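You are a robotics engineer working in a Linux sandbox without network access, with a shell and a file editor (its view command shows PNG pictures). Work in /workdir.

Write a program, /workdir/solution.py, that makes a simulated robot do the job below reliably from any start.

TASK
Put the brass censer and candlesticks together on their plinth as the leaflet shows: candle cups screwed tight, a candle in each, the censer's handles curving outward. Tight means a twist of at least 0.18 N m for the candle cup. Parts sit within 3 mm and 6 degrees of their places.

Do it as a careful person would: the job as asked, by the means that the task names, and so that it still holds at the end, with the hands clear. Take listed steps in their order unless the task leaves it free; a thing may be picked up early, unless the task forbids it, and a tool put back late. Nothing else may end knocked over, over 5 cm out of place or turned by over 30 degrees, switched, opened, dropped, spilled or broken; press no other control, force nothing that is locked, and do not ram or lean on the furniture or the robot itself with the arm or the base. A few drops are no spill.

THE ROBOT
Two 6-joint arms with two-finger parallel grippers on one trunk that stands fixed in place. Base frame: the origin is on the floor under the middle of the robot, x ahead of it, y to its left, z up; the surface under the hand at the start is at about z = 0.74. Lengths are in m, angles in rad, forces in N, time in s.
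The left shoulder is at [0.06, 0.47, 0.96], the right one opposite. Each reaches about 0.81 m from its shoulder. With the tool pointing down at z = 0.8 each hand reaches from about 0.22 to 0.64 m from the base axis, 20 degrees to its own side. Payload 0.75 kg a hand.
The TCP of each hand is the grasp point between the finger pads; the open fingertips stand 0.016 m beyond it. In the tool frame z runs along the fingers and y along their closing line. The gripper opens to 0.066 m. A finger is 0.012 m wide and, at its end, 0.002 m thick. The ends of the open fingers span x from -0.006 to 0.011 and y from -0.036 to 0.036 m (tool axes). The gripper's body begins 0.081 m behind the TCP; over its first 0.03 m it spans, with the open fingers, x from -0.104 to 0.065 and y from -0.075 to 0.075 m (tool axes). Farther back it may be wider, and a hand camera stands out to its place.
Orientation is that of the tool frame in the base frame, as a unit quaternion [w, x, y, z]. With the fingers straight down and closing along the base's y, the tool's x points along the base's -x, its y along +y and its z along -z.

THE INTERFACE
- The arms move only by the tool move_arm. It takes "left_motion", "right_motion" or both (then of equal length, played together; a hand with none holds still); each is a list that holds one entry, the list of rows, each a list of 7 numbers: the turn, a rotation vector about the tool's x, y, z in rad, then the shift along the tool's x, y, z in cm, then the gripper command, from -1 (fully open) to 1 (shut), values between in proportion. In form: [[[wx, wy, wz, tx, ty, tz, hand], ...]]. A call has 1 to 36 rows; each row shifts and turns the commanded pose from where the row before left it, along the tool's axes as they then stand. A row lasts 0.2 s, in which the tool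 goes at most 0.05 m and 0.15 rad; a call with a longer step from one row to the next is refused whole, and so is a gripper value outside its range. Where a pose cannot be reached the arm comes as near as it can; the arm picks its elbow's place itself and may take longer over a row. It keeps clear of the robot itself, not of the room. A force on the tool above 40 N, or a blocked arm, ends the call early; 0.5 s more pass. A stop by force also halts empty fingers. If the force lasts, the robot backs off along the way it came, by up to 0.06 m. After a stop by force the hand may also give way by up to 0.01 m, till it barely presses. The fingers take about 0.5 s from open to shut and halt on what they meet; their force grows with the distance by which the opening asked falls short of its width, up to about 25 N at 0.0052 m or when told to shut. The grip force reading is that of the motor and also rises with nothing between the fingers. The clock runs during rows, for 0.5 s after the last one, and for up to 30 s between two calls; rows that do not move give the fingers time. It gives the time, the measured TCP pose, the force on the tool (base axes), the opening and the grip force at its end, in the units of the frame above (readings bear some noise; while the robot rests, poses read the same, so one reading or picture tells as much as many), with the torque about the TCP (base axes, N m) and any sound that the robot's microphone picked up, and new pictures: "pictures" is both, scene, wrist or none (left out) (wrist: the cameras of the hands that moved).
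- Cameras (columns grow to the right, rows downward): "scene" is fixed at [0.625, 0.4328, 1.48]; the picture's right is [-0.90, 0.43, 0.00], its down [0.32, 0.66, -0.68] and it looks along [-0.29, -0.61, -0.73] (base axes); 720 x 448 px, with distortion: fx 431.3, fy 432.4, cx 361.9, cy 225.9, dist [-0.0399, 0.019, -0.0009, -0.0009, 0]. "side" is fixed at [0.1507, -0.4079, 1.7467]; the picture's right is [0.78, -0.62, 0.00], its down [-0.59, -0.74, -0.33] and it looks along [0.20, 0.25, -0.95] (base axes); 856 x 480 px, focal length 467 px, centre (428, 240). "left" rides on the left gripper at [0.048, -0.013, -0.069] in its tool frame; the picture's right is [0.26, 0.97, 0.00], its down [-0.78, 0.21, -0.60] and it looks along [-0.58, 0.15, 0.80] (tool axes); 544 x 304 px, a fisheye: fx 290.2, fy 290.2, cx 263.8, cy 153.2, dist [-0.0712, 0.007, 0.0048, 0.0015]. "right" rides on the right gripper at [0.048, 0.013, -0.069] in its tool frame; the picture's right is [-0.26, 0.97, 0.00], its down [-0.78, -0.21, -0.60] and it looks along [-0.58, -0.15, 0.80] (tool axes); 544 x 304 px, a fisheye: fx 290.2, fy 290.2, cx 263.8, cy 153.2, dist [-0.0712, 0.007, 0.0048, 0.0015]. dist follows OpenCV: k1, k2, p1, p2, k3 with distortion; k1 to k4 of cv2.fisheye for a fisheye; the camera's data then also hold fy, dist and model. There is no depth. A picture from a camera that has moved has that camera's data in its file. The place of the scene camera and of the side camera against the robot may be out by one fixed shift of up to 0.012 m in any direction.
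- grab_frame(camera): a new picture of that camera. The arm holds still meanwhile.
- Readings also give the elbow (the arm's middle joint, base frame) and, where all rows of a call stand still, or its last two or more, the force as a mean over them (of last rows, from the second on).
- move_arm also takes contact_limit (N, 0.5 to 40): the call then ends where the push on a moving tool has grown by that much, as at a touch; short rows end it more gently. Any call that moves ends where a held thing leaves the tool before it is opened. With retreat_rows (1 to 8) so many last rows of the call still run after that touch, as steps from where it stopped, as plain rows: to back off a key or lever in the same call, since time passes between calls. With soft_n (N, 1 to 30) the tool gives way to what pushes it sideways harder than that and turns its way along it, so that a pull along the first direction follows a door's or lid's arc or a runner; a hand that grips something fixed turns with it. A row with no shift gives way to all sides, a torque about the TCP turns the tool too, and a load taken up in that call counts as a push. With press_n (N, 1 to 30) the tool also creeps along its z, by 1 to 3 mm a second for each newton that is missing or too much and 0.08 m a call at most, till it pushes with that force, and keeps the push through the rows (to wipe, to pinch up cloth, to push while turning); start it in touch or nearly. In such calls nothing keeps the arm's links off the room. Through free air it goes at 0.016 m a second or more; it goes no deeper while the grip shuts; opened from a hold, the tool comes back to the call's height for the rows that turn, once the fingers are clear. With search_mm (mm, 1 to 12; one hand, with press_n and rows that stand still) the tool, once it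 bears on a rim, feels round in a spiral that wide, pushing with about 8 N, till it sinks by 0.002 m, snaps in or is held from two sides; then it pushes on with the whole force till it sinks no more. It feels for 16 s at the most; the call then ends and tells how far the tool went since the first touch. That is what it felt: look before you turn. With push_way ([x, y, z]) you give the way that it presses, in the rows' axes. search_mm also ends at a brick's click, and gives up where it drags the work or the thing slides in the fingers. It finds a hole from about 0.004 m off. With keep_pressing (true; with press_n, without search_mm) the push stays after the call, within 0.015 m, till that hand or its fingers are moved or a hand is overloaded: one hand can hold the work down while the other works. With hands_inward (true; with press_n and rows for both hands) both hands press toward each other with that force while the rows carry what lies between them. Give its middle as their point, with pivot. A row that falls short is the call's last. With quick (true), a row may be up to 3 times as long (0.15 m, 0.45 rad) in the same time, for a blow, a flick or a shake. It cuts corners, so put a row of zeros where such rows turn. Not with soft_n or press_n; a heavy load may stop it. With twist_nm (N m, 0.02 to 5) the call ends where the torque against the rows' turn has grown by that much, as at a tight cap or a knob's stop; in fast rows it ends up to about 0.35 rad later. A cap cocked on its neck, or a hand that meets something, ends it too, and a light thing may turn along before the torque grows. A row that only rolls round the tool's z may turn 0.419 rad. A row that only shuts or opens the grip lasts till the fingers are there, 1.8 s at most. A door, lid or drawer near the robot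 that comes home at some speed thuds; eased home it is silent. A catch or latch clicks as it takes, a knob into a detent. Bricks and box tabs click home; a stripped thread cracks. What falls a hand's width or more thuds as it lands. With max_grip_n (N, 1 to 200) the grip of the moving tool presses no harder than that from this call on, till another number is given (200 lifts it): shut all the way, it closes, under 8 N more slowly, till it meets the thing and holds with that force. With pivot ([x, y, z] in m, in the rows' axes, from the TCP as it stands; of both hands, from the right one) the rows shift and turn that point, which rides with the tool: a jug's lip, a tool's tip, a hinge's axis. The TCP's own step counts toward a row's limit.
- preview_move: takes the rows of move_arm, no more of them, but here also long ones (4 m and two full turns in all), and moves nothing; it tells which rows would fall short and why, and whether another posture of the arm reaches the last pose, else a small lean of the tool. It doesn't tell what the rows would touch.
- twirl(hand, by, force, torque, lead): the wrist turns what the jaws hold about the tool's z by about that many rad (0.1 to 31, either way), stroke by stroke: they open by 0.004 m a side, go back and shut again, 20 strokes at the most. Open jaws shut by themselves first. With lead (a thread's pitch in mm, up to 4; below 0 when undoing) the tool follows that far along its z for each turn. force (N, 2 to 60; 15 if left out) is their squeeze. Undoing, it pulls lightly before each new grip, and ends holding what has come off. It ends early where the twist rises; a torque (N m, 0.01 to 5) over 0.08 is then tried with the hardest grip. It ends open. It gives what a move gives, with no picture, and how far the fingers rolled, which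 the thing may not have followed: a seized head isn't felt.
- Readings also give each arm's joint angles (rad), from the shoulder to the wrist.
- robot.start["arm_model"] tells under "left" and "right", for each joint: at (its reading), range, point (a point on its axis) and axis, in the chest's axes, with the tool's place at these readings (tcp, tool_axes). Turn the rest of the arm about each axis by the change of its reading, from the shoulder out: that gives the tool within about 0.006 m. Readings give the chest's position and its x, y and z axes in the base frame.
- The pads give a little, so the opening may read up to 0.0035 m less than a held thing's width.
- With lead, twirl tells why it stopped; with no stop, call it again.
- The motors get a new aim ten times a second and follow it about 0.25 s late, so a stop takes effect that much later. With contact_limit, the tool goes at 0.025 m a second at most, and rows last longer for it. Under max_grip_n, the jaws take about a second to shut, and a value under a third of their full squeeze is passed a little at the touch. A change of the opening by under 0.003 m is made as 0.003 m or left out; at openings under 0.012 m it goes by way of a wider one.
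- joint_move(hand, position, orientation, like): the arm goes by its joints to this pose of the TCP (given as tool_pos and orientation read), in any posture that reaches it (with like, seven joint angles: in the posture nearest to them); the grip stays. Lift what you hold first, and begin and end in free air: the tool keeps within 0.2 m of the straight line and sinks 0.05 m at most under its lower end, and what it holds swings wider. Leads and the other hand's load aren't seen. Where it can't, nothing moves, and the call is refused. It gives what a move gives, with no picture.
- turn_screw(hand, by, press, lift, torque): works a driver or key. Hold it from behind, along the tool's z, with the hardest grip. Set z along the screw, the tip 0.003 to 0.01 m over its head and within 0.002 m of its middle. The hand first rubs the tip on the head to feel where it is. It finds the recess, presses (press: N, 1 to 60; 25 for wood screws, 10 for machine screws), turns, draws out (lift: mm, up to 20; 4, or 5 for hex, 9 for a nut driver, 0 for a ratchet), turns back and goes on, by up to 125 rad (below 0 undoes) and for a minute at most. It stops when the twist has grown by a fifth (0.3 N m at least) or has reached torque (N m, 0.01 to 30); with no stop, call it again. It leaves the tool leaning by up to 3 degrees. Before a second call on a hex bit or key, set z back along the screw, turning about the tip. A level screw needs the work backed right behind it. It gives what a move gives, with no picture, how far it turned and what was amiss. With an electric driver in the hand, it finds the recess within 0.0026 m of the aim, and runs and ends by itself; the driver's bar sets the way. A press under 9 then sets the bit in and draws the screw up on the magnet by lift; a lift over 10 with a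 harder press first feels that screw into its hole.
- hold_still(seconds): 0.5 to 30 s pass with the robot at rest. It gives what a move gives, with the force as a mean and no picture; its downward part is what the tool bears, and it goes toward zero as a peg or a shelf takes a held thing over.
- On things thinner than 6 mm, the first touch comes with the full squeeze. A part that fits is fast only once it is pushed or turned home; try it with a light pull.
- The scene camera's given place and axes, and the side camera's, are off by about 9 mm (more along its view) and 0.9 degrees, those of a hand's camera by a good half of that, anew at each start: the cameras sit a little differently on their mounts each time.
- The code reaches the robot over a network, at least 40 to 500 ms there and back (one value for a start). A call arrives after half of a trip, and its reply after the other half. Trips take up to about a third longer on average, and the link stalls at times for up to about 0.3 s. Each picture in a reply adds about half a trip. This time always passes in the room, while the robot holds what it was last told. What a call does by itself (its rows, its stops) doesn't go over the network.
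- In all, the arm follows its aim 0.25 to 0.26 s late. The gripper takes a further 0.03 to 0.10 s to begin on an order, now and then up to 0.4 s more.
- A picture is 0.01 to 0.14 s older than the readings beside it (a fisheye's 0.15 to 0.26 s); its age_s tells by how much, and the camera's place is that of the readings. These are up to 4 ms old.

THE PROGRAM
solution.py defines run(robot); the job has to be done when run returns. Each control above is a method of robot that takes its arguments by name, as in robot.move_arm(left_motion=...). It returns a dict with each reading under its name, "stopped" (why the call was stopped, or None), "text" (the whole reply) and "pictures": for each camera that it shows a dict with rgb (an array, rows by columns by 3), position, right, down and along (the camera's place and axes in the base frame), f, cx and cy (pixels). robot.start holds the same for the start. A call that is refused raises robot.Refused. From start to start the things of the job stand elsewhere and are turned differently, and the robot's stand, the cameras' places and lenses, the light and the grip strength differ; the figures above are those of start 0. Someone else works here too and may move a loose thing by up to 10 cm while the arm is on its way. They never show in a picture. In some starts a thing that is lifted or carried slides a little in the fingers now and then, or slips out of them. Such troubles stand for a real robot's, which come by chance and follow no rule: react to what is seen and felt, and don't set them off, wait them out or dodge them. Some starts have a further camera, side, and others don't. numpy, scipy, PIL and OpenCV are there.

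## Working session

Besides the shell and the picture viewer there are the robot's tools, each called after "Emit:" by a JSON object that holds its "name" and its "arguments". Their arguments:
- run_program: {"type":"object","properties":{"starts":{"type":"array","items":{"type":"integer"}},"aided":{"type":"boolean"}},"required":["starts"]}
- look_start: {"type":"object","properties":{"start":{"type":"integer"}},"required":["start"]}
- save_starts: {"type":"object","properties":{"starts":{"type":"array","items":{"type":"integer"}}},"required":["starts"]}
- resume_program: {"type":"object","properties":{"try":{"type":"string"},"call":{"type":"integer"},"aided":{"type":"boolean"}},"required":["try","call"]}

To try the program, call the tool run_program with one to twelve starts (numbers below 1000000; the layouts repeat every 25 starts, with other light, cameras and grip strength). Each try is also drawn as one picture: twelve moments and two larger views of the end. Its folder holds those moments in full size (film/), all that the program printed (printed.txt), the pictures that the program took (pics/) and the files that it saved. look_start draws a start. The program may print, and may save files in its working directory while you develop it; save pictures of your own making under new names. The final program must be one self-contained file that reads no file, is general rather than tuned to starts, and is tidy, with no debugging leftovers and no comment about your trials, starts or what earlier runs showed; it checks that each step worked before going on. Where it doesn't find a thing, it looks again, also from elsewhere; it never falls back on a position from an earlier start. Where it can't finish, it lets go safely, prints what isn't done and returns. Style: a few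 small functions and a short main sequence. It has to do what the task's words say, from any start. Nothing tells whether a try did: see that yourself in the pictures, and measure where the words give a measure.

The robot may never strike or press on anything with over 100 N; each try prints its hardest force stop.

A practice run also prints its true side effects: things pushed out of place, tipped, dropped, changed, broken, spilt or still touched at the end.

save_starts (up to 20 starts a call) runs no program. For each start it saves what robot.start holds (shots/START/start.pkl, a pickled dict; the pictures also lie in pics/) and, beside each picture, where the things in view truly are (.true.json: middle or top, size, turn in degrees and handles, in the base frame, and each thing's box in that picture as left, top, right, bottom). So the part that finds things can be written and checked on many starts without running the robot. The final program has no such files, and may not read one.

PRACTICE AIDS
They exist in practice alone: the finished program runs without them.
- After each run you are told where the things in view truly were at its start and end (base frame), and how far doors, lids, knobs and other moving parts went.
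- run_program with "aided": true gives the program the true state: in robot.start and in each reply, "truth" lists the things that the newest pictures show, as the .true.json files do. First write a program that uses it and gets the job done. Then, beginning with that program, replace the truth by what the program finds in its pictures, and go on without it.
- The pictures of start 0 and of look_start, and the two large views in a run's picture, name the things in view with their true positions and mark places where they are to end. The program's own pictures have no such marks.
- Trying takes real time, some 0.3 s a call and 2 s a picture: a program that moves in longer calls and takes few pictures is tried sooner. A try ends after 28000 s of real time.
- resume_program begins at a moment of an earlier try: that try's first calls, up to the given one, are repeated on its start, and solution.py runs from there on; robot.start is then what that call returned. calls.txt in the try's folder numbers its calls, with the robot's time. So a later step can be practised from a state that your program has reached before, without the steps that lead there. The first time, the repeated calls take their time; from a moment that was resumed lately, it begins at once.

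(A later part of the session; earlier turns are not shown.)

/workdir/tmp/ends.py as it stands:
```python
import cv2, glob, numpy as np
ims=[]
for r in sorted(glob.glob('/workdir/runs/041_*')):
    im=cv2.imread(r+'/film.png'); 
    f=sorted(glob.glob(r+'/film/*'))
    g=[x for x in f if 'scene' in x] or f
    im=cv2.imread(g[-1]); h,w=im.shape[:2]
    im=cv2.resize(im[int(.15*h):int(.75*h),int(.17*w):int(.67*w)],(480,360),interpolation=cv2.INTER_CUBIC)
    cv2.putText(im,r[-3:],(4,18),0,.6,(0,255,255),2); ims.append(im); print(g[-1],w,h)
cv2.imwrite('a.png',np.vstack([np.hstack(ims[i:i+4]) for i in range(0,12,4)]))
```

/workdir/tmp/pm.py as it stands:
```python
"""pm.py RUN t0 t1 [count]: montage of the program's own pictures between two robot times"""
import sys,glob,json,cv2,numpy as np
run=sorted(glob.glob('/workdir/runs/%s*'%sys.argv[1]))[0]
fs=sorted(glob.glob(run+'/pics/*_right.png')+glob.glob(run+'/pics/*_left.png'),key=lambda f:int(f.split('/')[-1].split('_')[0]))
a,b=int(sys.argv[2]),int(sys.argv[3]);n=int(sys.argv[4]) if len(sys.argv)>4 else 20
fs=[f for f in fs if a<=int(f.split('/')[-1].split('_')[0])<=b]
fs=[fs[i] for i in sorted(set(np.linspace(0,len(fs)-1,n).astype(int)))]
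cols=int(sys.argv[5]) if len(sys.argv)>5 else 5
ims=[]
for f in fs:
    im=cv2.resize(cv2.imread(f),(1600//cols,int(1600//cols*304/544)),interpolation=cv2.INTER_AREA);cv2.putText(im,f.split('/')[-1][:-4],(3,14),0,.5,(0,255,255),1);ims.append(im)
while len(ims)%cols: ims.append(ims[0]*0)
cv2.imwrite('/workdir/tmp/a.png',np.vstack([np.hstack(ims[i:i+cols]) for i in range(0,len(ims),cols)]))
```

Emit:
{"name": "run_program", "arguments": {"starts": [249,250,251,252,253,254,255,256,257,258,259,260]}}

```text
start 249: the program ran to its end; ended at 2839 s after 1473 calls; force stops 0; side effects: none; picture: runs/043_start249/film.png
truly, at the start (base frame, m): rosewood plinth middle [0.467, -0.208, 0.753], turned -42.0 degrees; candlestick foot middle [0.327, 0.191, 0.796], turned -94.0 degrees; candlestick stem middle [0.504, 0.202, 0.772], turned -94.0 degrees; drip pan middle [0.41, 0.184, 0.75], turned -94.0 degrees; red candle middle [0.548, 0.149, 0.777], turned -94.0 degrees; candlestick foot middle [0.319, 0.081, 0.796], turned -94.0 degrees; candlestick stem middle [0.492, 0.043, 0.772], turned -94.0 degrees; drip pan middle [0.402, 0.075, 0.75], turned -94.0 degrees; red candle middle [0.543, 0.089, 0.777], turned -94.0 degrees; censer pedestal middle [0.299, -0.472, 0.767], turned 71.0 degrees; censer bowl middle [0.385, -0.563, 0.769], turned -86.0 degrees; censer handle middle [0.398, -0.46, 0.776], turned -86.0 degrees; censer handle middle [0.458, -0.456, 0.776], turned -86.0 degrees; censer lid middle [0.464, -0.521, 0.765], turned 27.0 degrees; lotus bud finial middle [0.29, -0.623, 0.76], turned -72.0 degrees; candle cup middle [0.485, 0.148, 0.758], turned -94.0 degrees
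truly, at the end (base frame, m): rosewood plinth middle [0.468, -0.208, 0.753], turned -42.0 degrees; candlestick foot middle [0.551, -0.283, 0.812], turned 137.0 degrees; candlestick stem middle [0.552, -0.283, 0.815], turned -94.0 degrees; drip pan middle [0.551, -0.283, 0.849], turned 135.0 degrees; red candle middle [0.552, -0.283, 0.898], turned 168.0 degrees; candlestick foot middle [0.385, -0.132, 0.812], turned -42.0 degrees; candlestick stem middle [0.384, -0.132, 0.815], turned 147.0 degrees; drip pan middle [0.384, -0.132, 0.849], turned 103.0 degrees; red candle middle [0.384, -0.133, 0.898], turned -148.0 degrees; censer pedestal middle [0.467, -0.208, 0.783], turned 138.0 degrees; censer bowl middle [0.467, -0.208, 0.819], turned -44.0 degrees; censer handle middle [0.433, -0.174, 0.844], turned 136.0 degrees; censer handle middle [0.501, -0.241, 0.844], turned -44.0 degrees; censer lid middle [0.467, -0.208, 0.859], turned 53.0 degrees; lotus bud finial middle [0.468, -0.208, 0.885], turned -12.0 degrees; candle cup middle [0.551, -0.283, 0.867], turned -29.0 degrees

start 250: the program ran to its end; ended at 2805 s after 1539 calls; force stops 0; side effects: none; picture: runs/043_start250/film.png
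truly, at the start (base frame, m): rosewood plinth middle [0.454, -0.192, 0.753], turned -100.0 degrees; candlestick foot middle [0.321, 0.184, 0.796], turned -92.0 degrees; candlestick stem middle [0.497, 0.201, 0.772], turned -92.0 degrees; drip pan middle [0.404, 0.18, 0.75], turned -92.0 degrees; red candle middle [0.543, 0.15, 0.777], turned -92.0 degrees; candlestick foot middle [0.317, 0.074, 0.796], turned -92.0 degrees; candlestick stem middle [0.491, 0.042, 0.772], turned -92.0 degrees; drip pan middle [0.4, 0.07, 0.75], turned -92.0 degrees; red candle middle [0.541, 0.09, 0.777], turned -92.0 degrees; censer pedestal middle [0.325, -0.451, 0.767], turned -93.0 degrees; censer bowl middle [0.39, -0.549, 0.769], turned -93.0 degrees; censer handle middle [0.415, -0.449, 0.776], turned -93.0 degrees; censer handle middle [0.475, -0.452, 0.776], turned -93.0 degrees; censer lid middle [0.473, -0.543, 0.765], turned -48.0 degrees; lotus bud finial middle [0.319, -0.612, 0.76], turned 78.0 degrees; candle cup middle [0.48, 0.147, 0.758], turned -92.0 degrees
truly, at the end (base frame, m): rosewood plinth middle [0.455, -0.191, 0.753], turned -100.0 degrees; candlestick foot middle [0.435, -0.302, 0.812], turned 169.0 degrees; candlestick stem middle [0.435, -0.302, 0.815], turned -154.0 degrees; drip pan middle [0.435, -0.301, 0.849], turned -100.0 degrees; red candle middle [0.436, -0.301, 0.898], turned -145.0 degrees; candlestick foot middle [0.474, -0.081, 0.812], turned -100.0 degrees; candlestick stem middle [0.475, -0.081, 0.815], turned 86.0 degrees; drip pan middle [0.474, -0.081, 0.849], turned -144.0 degrees; red candle middle [0.474, -0.081, 0.898], turned -56.0 degrees; censer pedestal middle [0.454, -0.192, 0.783], turned -100.0 degrees; censer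 bowl middle [0.454, -0.192, 0.819], turned -100.0 degrees; censer handle middle [0.462, -0.145, 0.844], turned 80.0 degrees; censer handle middle [0.445, -0.239, 0.844], turned -100.0 degrees; censer lid middle [0.453, -0.192, 0.859], turned 2.0 degrees; lotus bud finial middle [0.453, -0.193, 0.885], turned 141.0 degrees; candle cup middle [0.435, -0.302, 0.867], turned 145.0 degrees
the candlestick foot has left the fingers
the drip pan has left the fingers
the drip pan has left the fingers

start 251: the program ran to its end; ended at 2827 s after 1422 calls; force stops 0; side effects: none; picture: runs/043_start251/film.png
truly, at the start (base frame, m): rosewood plinth middle [0.427, -0.261, 0.753], turned 134.0 degrees; candlestick foot middle [0.275, 0.115, 0.796], turned -90.0 degrees; candlestick stem middle [0.45, 0.14, 0.772], turned -90.0 degrees; drip pan middle [0.358, 0.115, 0.75], turned -90.0 degrees; red candle middle [0.498, 0.09, 0.777], turned -90.0 degrees; candlestick foot middle [0.275, 0.005, 0.796], turned -90.0 degrees; candlestick stem middle [0.45, -0.02, 0.772], turned -90.0 degrees; drip pan middle [0.358, 0.005, 0.75], turned -90.0 degrees; red candle middle [0.498, 0.03, 0.777], turned -90.0 degrees; censer pedestal middle [0.279, -0.505, 0.767], turned -90.0 degrees; censer bowl middle [0.349, -0.6, 0.769], turned -90.0 degrees; censer handle middle [0.369, -0.498, 0.776], turned -90.0 degrees; censer handle middle [0.429, -0.498, 0.776], turned -90.0 degrees; censer lid middle [0.471, -0.627, 0.765], turned -147.0 degrees; lotus bud finial middle [0.292, -0.597, 0.76], turned 73.0 degrees; candle cup middle [0.435, 0.085, 0.758], turned -90.0 degrees
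truly, at the end (base frame, m): rosewood plinth middle [0.428, -0.261, 0.753], turned 134.0 degrees; candlestick foot middle [0.505, -0.342, 0.812], turned -137.0 degrees; candlestick stem middle [0.505, -0.341, 0.815], turned -56.0 degrees; drip pan middle [0.505, -0.341, 0.849], turned 147.0 degrees; red candle middle [0.506, -0.342, 0.898], turned 178.0 degrees; candlestick foot middle [0.351, -0.18, 0.812], turned -47.0 degrees; candlestick stem middle [0.35, -0.18, 0.815], turned 159.0 degrees; drip pan middle [0.35, -0.18, 0.849], turned -49.0 degrees; red candle middle [0.35, -0.18, 0.898], turned -123.0 degrees; censer pedestal middle [0.427, -0.261, 0.783], turned -46.0 degrees; censer bowl middle [0.427, -0.261, 0.819], turned -49.0 degrees; censer handle middle [0.396, -0.224, 0.844], turned 131.0 degrees; censer handle middle [0.458, -0.297, 0.844], turned -49.0 degrees; censer lid middle [0.427, -0.261, 0.859], turned -91.0 degrees; lotus bud finial middle [0.426, -0.261, 0.885], turned 146.0 degrees; candle cup middle [0.505, -0.342, 0.867], turned 144.0 degrees

start 252: the program ran to its end; ended at 2824 s after 1436 calls; force stops 0; side effects: none; picture: runs/043_start252/film.png
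truly, at the start (base frame, m): rosewood plinth middle [0.437, -0.199, 0.753], turned -98.0 degrees; candlestick foot middle [0.325, 0.165, 0.796], turned -90.0 degrees; candlestick stem middle [0.5, 0.19, 0.772], turned -90.0 degrees; drip pan middle [0.408, 0.165, 0.75], turned -90.0 degrees; red candle middle [0.548, 0.14, 0.777], turned -90.0 degrees; candlestick foot middle [0.325, 0.055, 0.796], turned -90.0 degrees; candlestick stem middle [0.5, 0.03, 0.772], turned -90.0 degrees; drip pan middle [0.408, 0.055, 0.75], turned -90.0 degrees; red candle middle [0.548, 0.08, 0.777], turned -90.0 degrees; censer pedestal middle [0.346, -0.469, 0.767], turned -77.0 degrees; censer bowl middle [0.391, -0.556, 0.769], turned -85.0 degrees; censer handle middle [0.402, -0.453, 0.776], turned -85.0 degrees; censer handle middle [0.462, -0.448, 0.776], turned -85.0 degrees; censer lid middle [0.493, -0.561, 0.765], turned 90.0 degrees; lotus bud finial middle [0.296, -0.526, 0.76], turned -36.0 degrees; candle cup middle [0.485, 0.135, 0.758], turned -90.0 degrees
truly, at the end (base frame, m): rosewood plinth middle [0.437, -0.199, 0.753], turned -98.0 degrees; candlestick foot middle [0.422, -0.31, 0.812], turned 171.0 degrees; candlestick stem middle [0.422, -0.31, 0.815], turned -121.0 degrees; drip pan middle [0.422, -0.31, 0.849], turned -101.0 degrees; red candle middle [0.421, -0.309, 0.898], turned 143.0 degrees; candlestick foot middle [0.453, -0.087, 0.812], turned 172.0 degrees; candlestick stem middle [0.453, -0.087, 0.815], turned 135.0 degrees; drip pan middle [0.453, -0.087, 0.849], turned -54.0 degrees; red candle middle [0.452, -0.088, 0.898], turned -96.0 degrees; censer pedestal middle [0.436, -0.199, 0.783], turned -98.0 degrees; censer bowl middle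 [0.436, -0.199, 0.819], turned -98.0 degrees; censer handle middle [0.442, -0.152, 0.844], turned 82.0 degrees; censer handle middle [0.43, -0.247, 0.844], turned -98.0 degrees; censer lid middle [0.436, -0.2, 0.859], turned 145.0 degrees; lotus bud finial middle [0.436, -0.201, 0.885], turned -13.0 degrees; candle cup middle [0.422, -0.31, 0.867], turned 174.0 degrees

start 253: the program ran to its end; ended at 2916 s after 1500 calls; force stops 0; side effects: none; picture: runs/043_start253/film.png
truly, at the start (base frame, m): rosewood plinth middle [0.425, -0.189, 0.753], turned -79.0 degrees; candlestick foot middle [0.375, 0.165, 0.796], turned -90.0 degrees; candlestick stem middle [0.55, 0.19, 0.772], turned -90.0 degrees; drip pan middle [0.458, 0.165, 0.75], turned -90.0 degrees; red candle middle [0.598, 0.14, 0.777], turned -90.0 degrees; candlestick foot middle [0.375, 0.055, 0.796], turned -90.0 degrees; candlestick stem middle [0.55, 0.03, 0.772], turned -90.0 degrees; drip pan middle [0.458, 0.055, 0.75], turned -90.0 degrees; red candle middle [0.598, 0.08, 0.777], turned -90.0 degrees; censer pedestal middle [0.364, -0.465, 0.767], turned -74.0 degrees; censer bowl middle [0.358, -0.62, 0.769], turned -74.0 degrees; censer handle middle [0.439, -0.458, 0.776], turned -86.0 degrees; censer handle middle [0.499, -0.453, 0.776], turned -86.0 degrees; censer lid middle [0.503, -0.525, 0.765], turned 10.0 degrees; lotus bud finial middle [0.485, -0.62, 0.76], turned 96.0 degrees; candle cup middle [0.535, 0.135, 0.758], turned -90.0 degrees
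truly, at the end (base frame, m): rosewood plinth middle [0.425, -0.189, 0.753], turned -79.0 degrees; candlestick foot middle [0.447, -0.299, 0.812], turned -79.0 degrees; candlestick stem middle [0.448, -0.299, 0.815], turned -67.0 degrees; drip pan middle [0.447, -0.299, 0.849], turned -93.0 degrees; red candle middle [0.447, -0.299, 0.898], turned -154.0 degrees; candlestick foot middle [0.403, -0.08, 0.812], turned -170.0 degrees; candlestick stem middle [0.403, -0.079, 0.815], turned 153.0 degrees; drip pan middle [0.403, -0.079, 0.849], turned -126.0 degrees; red candle middle [0.404, -0.079, 0.898], turned -110.0 degrees; censer pedestal middle [0.425, -0.19, 0.783], turned -79.0 degrees; censer bowl middle [0.424, -0.19, 0.819], turned -79.0 degrees; censer handle middle [0.415, -0.143, 0.844], turned 101.0 degrees; censer handle middle [0.433, -0.237, 0.844], turned -79.0 degrees; censer lid middle [0.423, -0.19, 0.859], turned 77.0 degrees; lotus bud finial middle [0.423, -0.19, 0.885], turned 165.0 degrees; candle cup middle [0.447, -0.299, 0.867], turned -147.0 degrees
the drip pan is not where it was

start 254: the program ran to its end; ended at 2889 s after 1514 calls; force stops 0; side effects: none; picture: runs/043_start254/film.png
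truly, at the start (base frame, m): rosewood plinth middle [0.458, -0.183, 0.753], turned -28.0 degrees; candlestick foot middle [0.325, 0.165, 0.796], turned -90.0 degrees; candlestick stem middle [0.5, 0.19, 0.772], turned -90.0 degrees; drip pan middle [0.408, 0.165, 0.75], turned -90.0 degrees; red candle middle [0.548, 0.14, 0.777], turned -90.0 degrees; candlestick foot middle [0.325, 0.055, 0.796], turned -90.0 degrees; candlestick stem middle [0.5, 0.03, 0.772], turned -90.0 degrees; drip pan middle [0.408, 0.055, 0.75], turned -90.0 degrees; red candle middle [0.548, 0.08, 0.777], turned -90.0 degrees; censer pedestal middle [0.322, -0.459, 0.767], turned -93.0 degrees; censer bowl middle [0.387, -0.558, 0.769], turned -93.0 degrees; censer handle middle [0.412, -0.457, 0.776], turned -93.0 degrees; censer handle middle [0.472, -0.46, 0.776], turned -93.0 degrees; censer lid middle [0.512, -0.597, 0.765], turned 31.0 degrees; lotus bud finial middle [0.324, -0.616, 0.76], turned 75.0 degrees; candle cup middle [0.485, 0.135, 0.758], turned -90.0 degrees
truly, at the end (base frame, m): rosewood plinth middle [0.459, -0.183, 0.753], turned -28.0 degrees; candlestick foot middle [0.558, -0.236, 0.812], turned -29.0 degrees; candlestick stem middle [0.558, -0.236, 0.815], turned 98.0 degrees; drip pan middle [0.558, -0.236, 0.849], turned -91.0 degrees; red candle middle [0.558, -0.236, 0.898], turned -149.0 degrees; candlestick foot middle [0.361, -0.13, 0.812], turned -29.0 degrees; candlestick stem middle [0.361, -0.13, 0.815], turned -44.0 degrees; drip pan middle [0.361, -0.13, 0.849], turned 165.0 degrees; red candle middle [0.361, -0.13, 0.898], turned 1.0 degrees; censer pedestal middle [0.459, -0.184, 0.783], turned -28.0 degrees; censer bowl middle [0.459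, -0.184, 0.819], turned -30.0 degrees; censer handle middle [0.418, -0.16, 0.844], turned 150.0 degrees; censer handle middle [0.501, -0.207, 0.844], turned -30.0 degrees; censer lid middle [0.459, -0.185, 0.859], turned 91.0 degrees; lotus bud finial middle [0.459, -0.185, 0.885], turned -162.0 degrees; candle cup middle [0.558, -0.236, 0.867], turned 178.0 degrees

start 255: the program ran to its end; ended at 2887 s after 1357 calls; force stops 0; side effects: none; picture: runs/043_start255/film.png
truly, at the start (base frame, m): rosewood plinth middle [0.404, -0.206, 0.753], turned -57.0 degrees; candlestick foot middle [0.275, 0.165, 0.796], turned -90.0 degrees; candlestick stem middle [0.45, 0.19, 0.772], turned -90.0 degrees; drip pan middle [0.358, 0.165, 0.75], turned -90.0 degrees; red candle middle [0.498, 0.14, 0.777], turned -90.0 degrees; candlestick foot middle [0.275, 0.055, 0.796], turned -90.0 degrees; candlestick stem middle [0.45, 0.03, 0.772], turned -90.0 degrees; drip pan middle [0.358, 0.055, 0.75], turned -90.0 degrees; red candle middle [0.498, 0.08, 0.777], turned -90.0 degrees; censer pedestal middle [0.28, -0.455, 0.767], turned -90.0 degrees; censer bowl middle [0.35, -0.55, 0.769], turned -90.0 degrees; censer handle middle [0.37, -0.448, 0.776], turned -90.0 degrees; censer handle middle [0.43, -0.448, 0.776], turned -90.0 degrees; censer lid middle [0.456, -0.598, 0.765], turned 119.0 degrees; lotus bud finial middle [0.272, -0.609, 0.76], turned 63.0 degrees; candle cup middle [0.435, 0.135, 0.758], turned -90.0 degrees
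truly, at the end (base frame, m): rosewood plinth middle [0.404, -0.206, 0.753], turned -57.0 degrees; candlestick foot middle [0.464, -0.3, 0.812], turned -148.0 degrees; candlestick stem middle [0.465, -0.3, 0.815], turned -56.0 degrees; drip pan middle [0.465, -0.3, 0.849], turned -165.0 degrees; red candle middle [0.464, -0.301, 0.898], turned -163.0 degrees; candlestick foot middle [0.343, -0.112, 0.812], turned -58.0 degrees; candlestick stem middle [0.343, -0.113, 0.815], turned 38.0 degrees; drip pan middle [0.343, -0.112, 0.849], turned -120.0 degrees; red candle middle [0.342, -0.112, 0.898], turned 138.0 degrees; censer pedestal middle [0.404, -0.207, 0.783], turned -57.0 degrees; censer bowl middle [0.404, -0.206, 0.819], turned -57.0 degrees; censer handle middle [0.378, -0.166, 0.844], turned 123.0 degrees; censer handle middle [0.43, -0.246, 0.844], turned -57.0 degrees; censer lid middle [0.404, -0.207, 0.859], turned -178.0 degrees; lotus bud finial middle [0.404, -0.207, 0.885], turned 140.0 degrees; candle cup middle [0.464, -0.3, 0.867], turned -179.0 degrees

start 256: the program ran to its end; ended at 3290 s after 1512 calls; force stops 0; side effects: none; picture: runs/043_start256/film.png
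truly, at the start (base frame, m): rosewood plinth middle [0.377, -0.181, 0.753], turned 77.0 degrees; candlestick foot middle [0.32, 0.183, 0.796], turned -91.0 degrees; candlestick stem middle [0.496, 0.205, 0.772], turned -91.0 degrees; drip pan middle [0.403, 0.182, 0.75], turned -91.0 degrees; red candle middle [0.543, 0.155, 0.777], turned -91.0 degrees; candlestick foot middle [0.319, 0.073, 0.796], turned -91.0 degrees; candlestick stem middle [0.494, 0.046, 0.772], turned -91.0 degrees; drip pan middle [0.402, 0.072, 0.75], turned -91.0 degrees; red candle middle [0.542, 0.095, 0.777], turned -91.0 degrees; censer pedestal middle [0.323, -0.501, 0.767], turned -112.0 degrees; censer bowl middle [0.4, -0.55, 0.769], turned -90.0 degrees; censer handle middle [0.42, -0.448, 0.776], turned -90.0 degrees; censer handle middle [0.48, -0.448, 0.776], turned -90.0 degrees; censer lid middle [0.484, -0.55, 0.765], turned 135.0 degrees; lotus bud finial middle [0.52, -0.45, 0.76], turned 155.0 degrees; candle cup middle [0.48, 0.15, 0.758], turned -91.0 degrees
truly, at the end (base frame, m): rosewood plinth middle [0.378, -0.18, 0.753], turned 77.0 degrees; candlestick foot middle [0.352, -0.289, 0.812], turned 166.0 degrees; candlestick stem middle [0.352, -0.288, 0.815], turned -156.0 degrees; drip pan middle [0.352, -0.288, 0.849], turned -150.0 degrees; red candle middle [0.352, -0.289, 0.898], turned -150.0 degrees; candlestick foot middle [0.404, -0.071, 0.812], turned -104.0 degrees; candlestick stem middle [0.404, -0.071, 0.815], turned 106.0 degrees; drip pan middle [0.403, -0.071, 0.849], turned -39.0 degrees; red candle middle [0.404, -0.071, 0.898], turned -149.0 degrees; censer pedestal middle [0.378, -0.18, 0.783], turned -103.0 degrees; censer bowl middle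 [0.378, -0.18, 0.819], turned -104.0 degrees; censer handle middle [0.389, -0.134, 0.844], turned 76.0 degrees; censer handle middle [0.366, -0.226, 0.844], turned -104.0 degrees; censer lid middle [0.377, -0.18, 0.859], turned -161.0 degrees; lotus bud finial middle [0.376, -0.181, 0.885], turned -144.0 degrees; candle cup middle [0.352, -0.289, 0.867], turned 131.0 degrees
the drip pan has left the fingers

start 257: the program ran to its end; ended at 3002 s after 1375 calls; force stops 0; side effects: none; picture: runs/043_start257/film.png
truly, at the start (base frame, m): rosewood plinth middle [0.437, -0.264, 0.753], turned 83.0 degrees; candlestick foot middle [0.275, 0.115, 0.796], turned -90.0 degrees; candlestick stem middle [0.45, 0.14, 0.772], turned -90.0 degrees; drip pan middle [0.358, 0.115, 0.75], turned -90.0 degrees; red candle middle [0.498, 0.09, 0.777], turned -90.0 degrees; candlestick foot middle [0.275, 0.005, 0.796], turned -90.0 degrees; candlestick stem middle [0.45, -0.02, 0.772], turned -90.0 degrees; drip pan middle [0.358, 0.005, 0.75], turned -90.0 degrees; red candle middle [0.498, 0.03, 0.777], turned -90.0 degrees; censer pedestal middle [0.28, -0.505, 0.767], turned -90.0 degrees; censer bowl middle [0.391, -0.652, 0.769], turned 2.0 degrees; censer handle middle [0.37, -0.498, 0.776], turned -90.0 degrees; censer handle middle [0.43, -0.498, 0.776], turned -90.0 degrees; censer lid middle [0.466, -0.564, 0.765], turned -134.0 degrees; lotus bud finial middle [0.294, -0.601, 0.76], turned -178.0 degrees; candle cup middle [0.435, 0.085, 0.758], turned -90.0 degrees
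truly, at the end (base frame, m): rosewood plinth middle [0.438, -0.264, 0.753], turned 83.0 degrees; candlestick foot middle [0.425, -0.375, 0.812], turned 172.0 degrees; candlestick stem middle [0.425, -0.375, 0.815], turned -84.0 degrees; drip pan middle [0.425, -0.375, 0.849], turned -99.0 degrees; red candle middle [0.424, -0.375, 0.898], turned 174.0 degrees; candlestick foot middle [0.451, -0.152, 0.812], turned -97.0 degrees; candlestick stem middle [0.451, -0.153, 0.815], turned 178.0 degrees; drip pan middle [0.451, -0.153, 0.849], turned -101.0 degrees; red candle middle [0.451, -0.152, 0.898], turned -112.0 degrees; censer pedestal middle [0.437, -0.263, 0.783], turned -97.0 degrees; censer bowl middle [0.437, -0.263, 0.819], turned 84.0 degrees; censer handle middle [0.442, -0.216, 0.844], turned 84.0 degrees; censer handle middle [0.432, -0.311, 0.844], turned -96.0 degrees; censer lid middle [0.436, -0.264, 0.859], turned -79.0 degrees; lotus bud finial middle [0.437, -0.264, 0.885], turned -110.0 degrees; candle cup middle [0.425, -0.375, 0.867], turned 161.0 degrees

start 258: the program ran to its end; ended at 2715 s after 1375 calls; force stops 0; side effects: none; picture: runs/043_start258/film.png
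truly, at the start (base frame, m): rosewood plinth middle [0.417, -0.262, 0.753], turned -45.0 degrees; candlestick foot middle [0.275, 0.115, 0.796], turned -90.0 degrees; candlestick stem middle [0.45, 0.14, 0.772], turned -90.0 degrees; drip pan middle [0.358, 0.115, 0.75], turned -90.0 degrees; red candle middle [0.498, 0.09, 0.777], turned -90.0 degrees; candlestick foot middle [0.275, 0.005, 0.796], turned -90.0 degrees; candlestick stem middle [0.45, -0.02, 0.772], turned -90.0 degrees; drip pan middle [0.358, 0.005, 0.75], turned -90.0 degrees; red candle middle [0.498, 0.03, 0.777], turned -90.0 degrees; censer pedestal middle [0.28, -0.505, 0.767], turned -90.0 degrees; censer bowl middle [0.337, -0.63, 0.769], turned 88.0 degrees; censer handle middle [0.37, -0.498, 0.776], turned -90.0 degrees; censer handle middle [0.43, -0.498, 0.776], turned -90.0 degrees; censer lid middle [0.441, -0.631, 0.765], turned 93.0 degrees; lotus bud finial middle [0.253, -0.652, 0.76], turned -80.0 degrees; candle cup middle [0.435, 0.085, 0.758], turned -90.0 degrees
truly, at the end (base frame, m): rosewood plinth middle [0.417, -0.262, 0.753], turned -45.0 degrees; candlestick foot middle [0.497, -0.34, 0.812], turned -136.0 degrees; candlestick stem middle [0.497, -0.34, 0.815], turned -39.0 degrees; drip pan middle [0.497, -0.34, 0.849], turned -30.0 degrees; red candle middle [0.497, -0.34, 0.898], turned -149.0 degrees; candlestick foot middle [0.337, -0.183, 0.812], turned -45.0 degrees; candlestick stem middle [0.337, -0.183, 0.815], turned 141.0 degrees; drip pan middle [0.337, -0.183, 0.849], turned -61.0 degrees; red candle middle [0.337, -0.183, 0.898], turned -134.0 degrees; censer pedestal middle [0.417, -0.261, 0.783], turned -45.0 degrees; censer bowl middle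 [0.416, -0.261, 0.819], turned 134.0 degrees; censer handle middle [0.383, -0.227, 0.844], turned 134.0 degrees; censer handle middle [0.45, -0.296, 0.844], turned -46.0 degrees; censer lid middle [0.416, -0.261, 0.859], turned 158.0 degrees; lotus bud finial middle [0.415, -0.261, 0.885], turned 58.0 degrees; candle cup middle [0.497, -0.34, 0.867], turned 115.0 degrees

start 259: the program ran to its end; ended at 2830 s after 1425 calls; force stops 0; side effects: none; picture: runs/043_start259/film.png
truly, at the start (base frame, m): rosewood plinth middle [0.419, -0.194, 0.753], turned -132.0 degrees; candlestick foot middle [0.317, 0.171, 0.796], turned -89.0 degrees; candlestick stem middle [0.492, 0.198, 0.772], turned -89.0 degrees; drip pan middle [0.4, 0.172, 0.75], turned -89.0 degrees; red candle middle [0.541, 0.149, 0.777], turned -89.0 degrees; candlestick foot middle [0.319, 0.061, 0.796], turned -89.0 degrees; candlestick stem middle [0.494, 0.039, 0.772], turned -89.0 degrees; drip pan middle [0.402, 0.062, 0.75], turned -89.0 degrees; red candle middle [0.541, 0.089, 0.777], turned -89.0 degrees; censer pedestal middle [0.341, -0.453, 0.767], turned -85.0 degrees; censer bowl middle [0.385, -0.552, 0.769], turned -89.0 degrees; censer handle middle [0.403, -0.45, 0.776], turned -89.0 degrees; censer handle middle [0.463, -0.449, 0.776], turned -89.0 degrees; censer lid middle [0.466, -0.568, 0.765], turned -139.0 degrees; lotus bud finial middle [0.317, -0.619, 0.76], turned -54.0 degrees; candle cup middle [0.478, 0.143, 0.758], turned -89.0 degrees
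truly, at the end (base frame, m): rosewood plinth middle [0.419, -0.194, 0.753], turned -132.0 degrees; candlestick foot middle [0.344, -0.277, 0.812], turned 137.0 degrees; candlestick stem middle [0.344, -0.276, 0.815], turned -81.0 degrees; drip pan middle [0.344, -0.277, 0.849], turned -118.0 degrees; red candle middle [0.344, -0.277, 0.898], turned -177.0 degrees; candlestick foot middle [0.495, -0.111, 0.812], turned -133.0 degrees; candlestick stem middle [0.494, -0.111, 0.815], turned 100.0 degrees; drip pan middle [0.494, -0.111, 0.849], turned -58.0 degrees; red candle middle [0.494, -0.111, 0.898], turned -42.0 degrees; censer pedestal middle [0.419, -0.194, 0.783], turned -132.0 degrees; censer bowl middle [0.418, -0.194, 0.819], turned 48.0 degrees; censer handle middle [0.386, -0.23, 0.844], turned -132.0 degrees; censer handle middle [0.45, -0.159, 0.844], turned 48.0 degrees; censer lid middle [0.418, -0.195, 0.859], turned -93.0 degrees; lotus bud finial middle [0.417, -0.195, 0.885], turned 8.0 degrees; candle cup middle [0.344, -0.277, 0.867], turned 178.0 degrees

start 260: the program ran to its end; ended at 3256 s after 1801 calls; force stops 0; side effects: none; picture: runs/043_start260/film.png
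truly, at the start (base frame, m): rosewood plinth middle [0.52, -0.242, 0.753], turned 4.0 degrees; candlestick foot middle [0.375, 0.165, 0.796], turned -90.0 degrees; candlestick stem middle [0.55, 0.19, 0.772], turned -90.0 degrees; drip pan middle [0.458, 0.165, 0.75], turned -90.0 degrees; red candle middle [0.598, 0.14, 0.777], turned -90.0 degrees; candlestick foot middle [0.375, 0.055, 0.796], turned -90.0 degrees; candlestick stem middle [0.55, 0.03, 0.772], turned -90.0 degrees; drip pan middle [0.458, 0.055, 0.75], turned -90.0 degrees; red candle middle [0.598, 0.08, 0.777], turned -90.0 degrees; censer pedestal middle [0.368, -0.474, 0.767], turned -86.0 degrees; censer bowl middle [0.372, -0.621, 0.769], turned 77.0 degrees; censer handle middle [0.457, -0.461, 0.776], turned -86.0 degrees; censer handle middle [0.517, -0.457, 0.776], turned -86.0 degrees; censer lid middle [0.532, -0.598, 0.765], turned 2.0 degrees; lotus bud finial middle [0.517, -0.504, 0.76], turned -139.0 degrees; candle cup middle [0.535, 0.135, 0.758], turned -90.0 degrees
truly, at the end (base frame, m): rosewood plinth middle [0.519, -0.24, 0.753], turned 3.0 degrees; candlestick foot middle [0.407, -0.246, 0.812], turned 3.0 degrees; candlestick stem middle [0.407, -0.246, 0.815], turned -125.0 degrees; drip pan middle [0.407, -0.246, 0.849], turned -118.0 degrees; red candle middle [0.407, -0.246, 0.898], turned -161.0 degrees; candlestick foot middle [0.631, -0.233, 0.812], turned -87.0 degrees; candlestick stem middle [0.631, -0.233, 0.815], turned 160.0 degrees; drip pan middle [0.631, -0.233, 0.849], turned -102.0 degrees; red candle middle [0.631, -0.233, 0.898], turned -148.0 degrees; censer pedestal middle [0.518, -0.24, 0.783], turned 3.0 degrees; censer bowl middle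 [0.518, -0.24, 0.819], turned -177.0 degrees; censer handle middle [0.47, -0.243, 0.844], turned -177.0 degrees; censer handle middle [0.566, -0.237, 0.844], turned 3.0 degrees; censer lid middle [0.518, -0.241, 0.859], turned 24.0 degrees; lotus bud finial middle [0.517, -0.241, 0.885], turned -18.0 degrees; candle cup middle [0.407, -0.246, 0.867], turned -160.0 degrees
the drip pan is not where it was
```

```bash
cd /workdir/tmp; sed -i 's/041_/043_/' ends.py; python ends.py >/dev/null; cp a.png ends.png; python pm.py 043_start253 880 1120 30 6; cp a.png b253.png; python pm.py 043_start260 900 1240 36 6; cp a.png b260.png
```

```text
(no output)
```

View /workdir/tmp/ends.png

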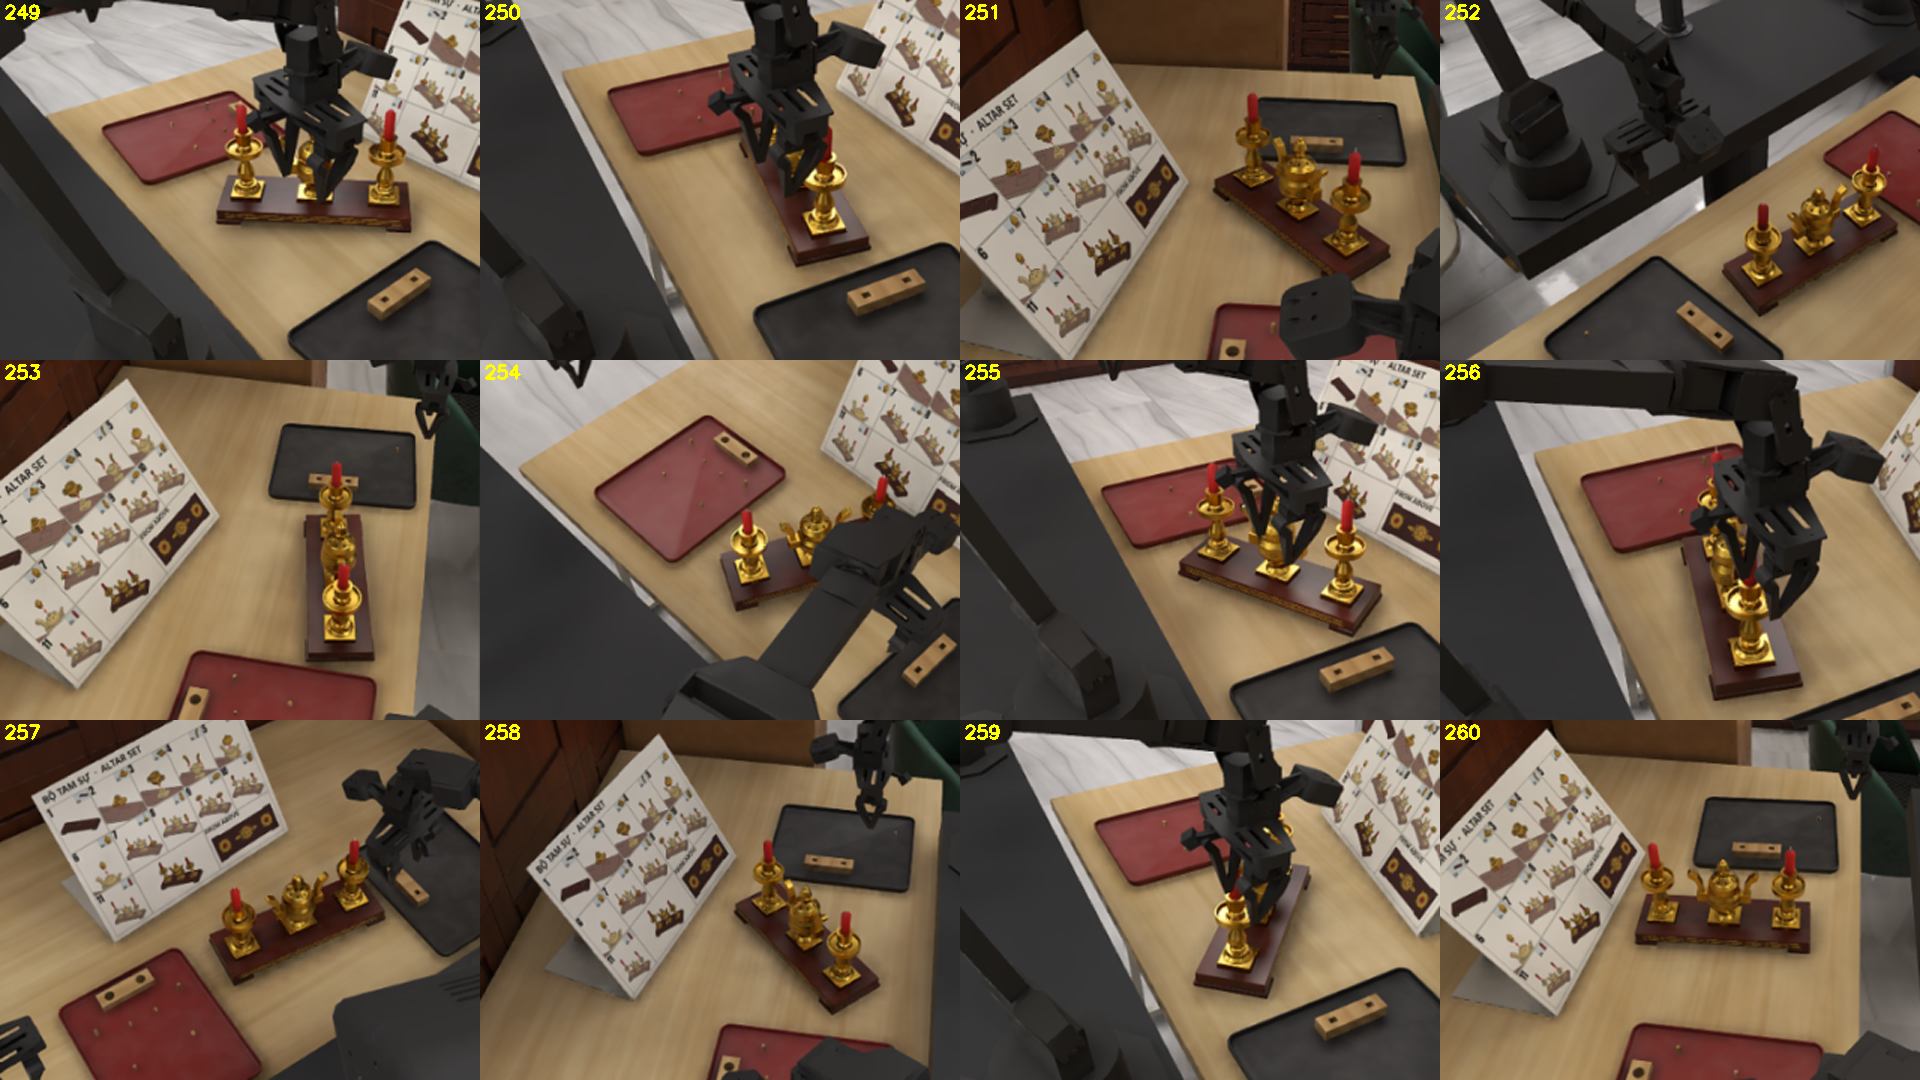

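View /workdir/tmp/b253.png

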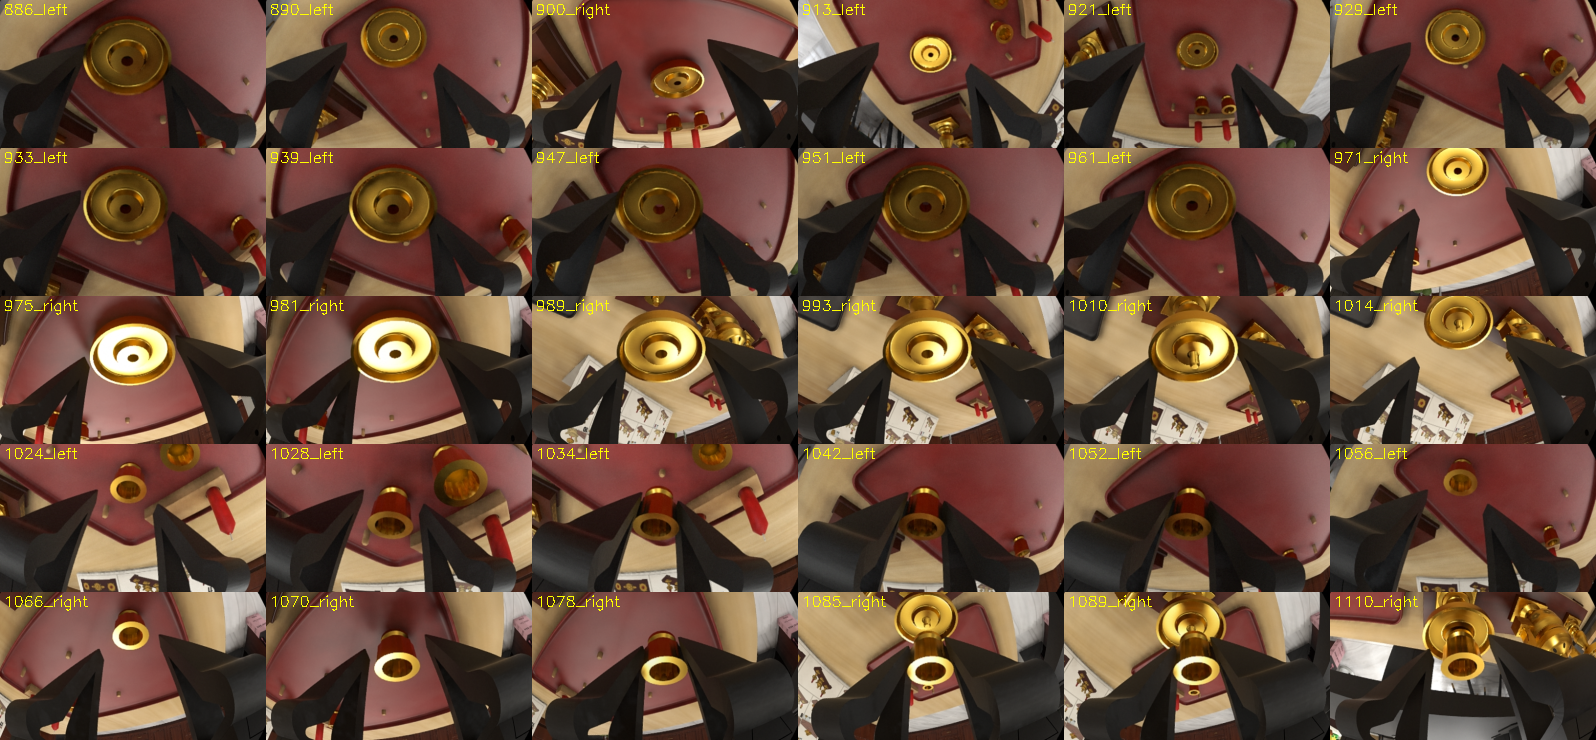

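View /workdir/tmp/b260.png

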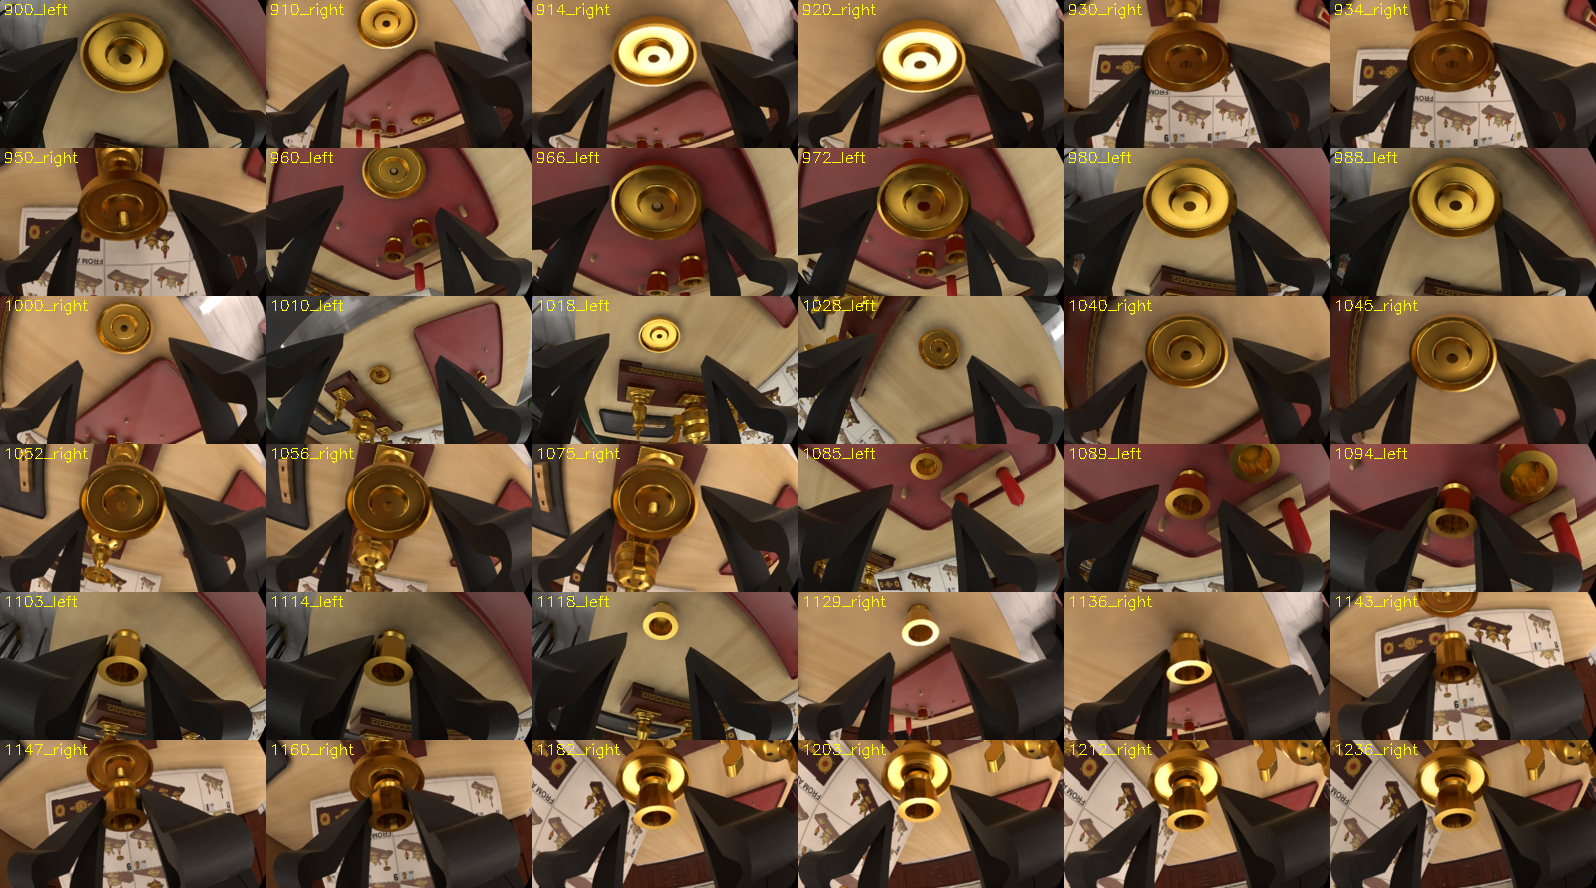

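```bash
cd /workdir; cmp solution.py tmp/final_043.py && cmp solution.py runs/043_start260/solution.py && echo "solution.py is the version just tried"; grep -n -i -E "dbg|open\(|pickle|truth|trial|practice|start [0-9]" solution.py; head -22 solution.py
```

```text
solution.py is the version just tried
"""Puts the brass altar set together on its plinth, in the leaflet's order.

The hand cameras do the measuring: the edges of known shapes are fitted to each picture, and one
filter keeps the parts' places together with the errors of the arms' readings.
"""
from dataclasses import dataclass
from itertools import product

import cv2
import numpy as np
from scipy.linalg import block_diag
from scipy.spatial import ConvexHull, KDTree
from scipy.spatial.transform import Rotation

MM = 0.001
DEG = np.pi / 180
UP = np.array([0.0, 0.0, 1.0])


# ---------------------------------------------------------------- poses

def frame(place=(0, 0, 0), turn=(0, 0, 0)):
```

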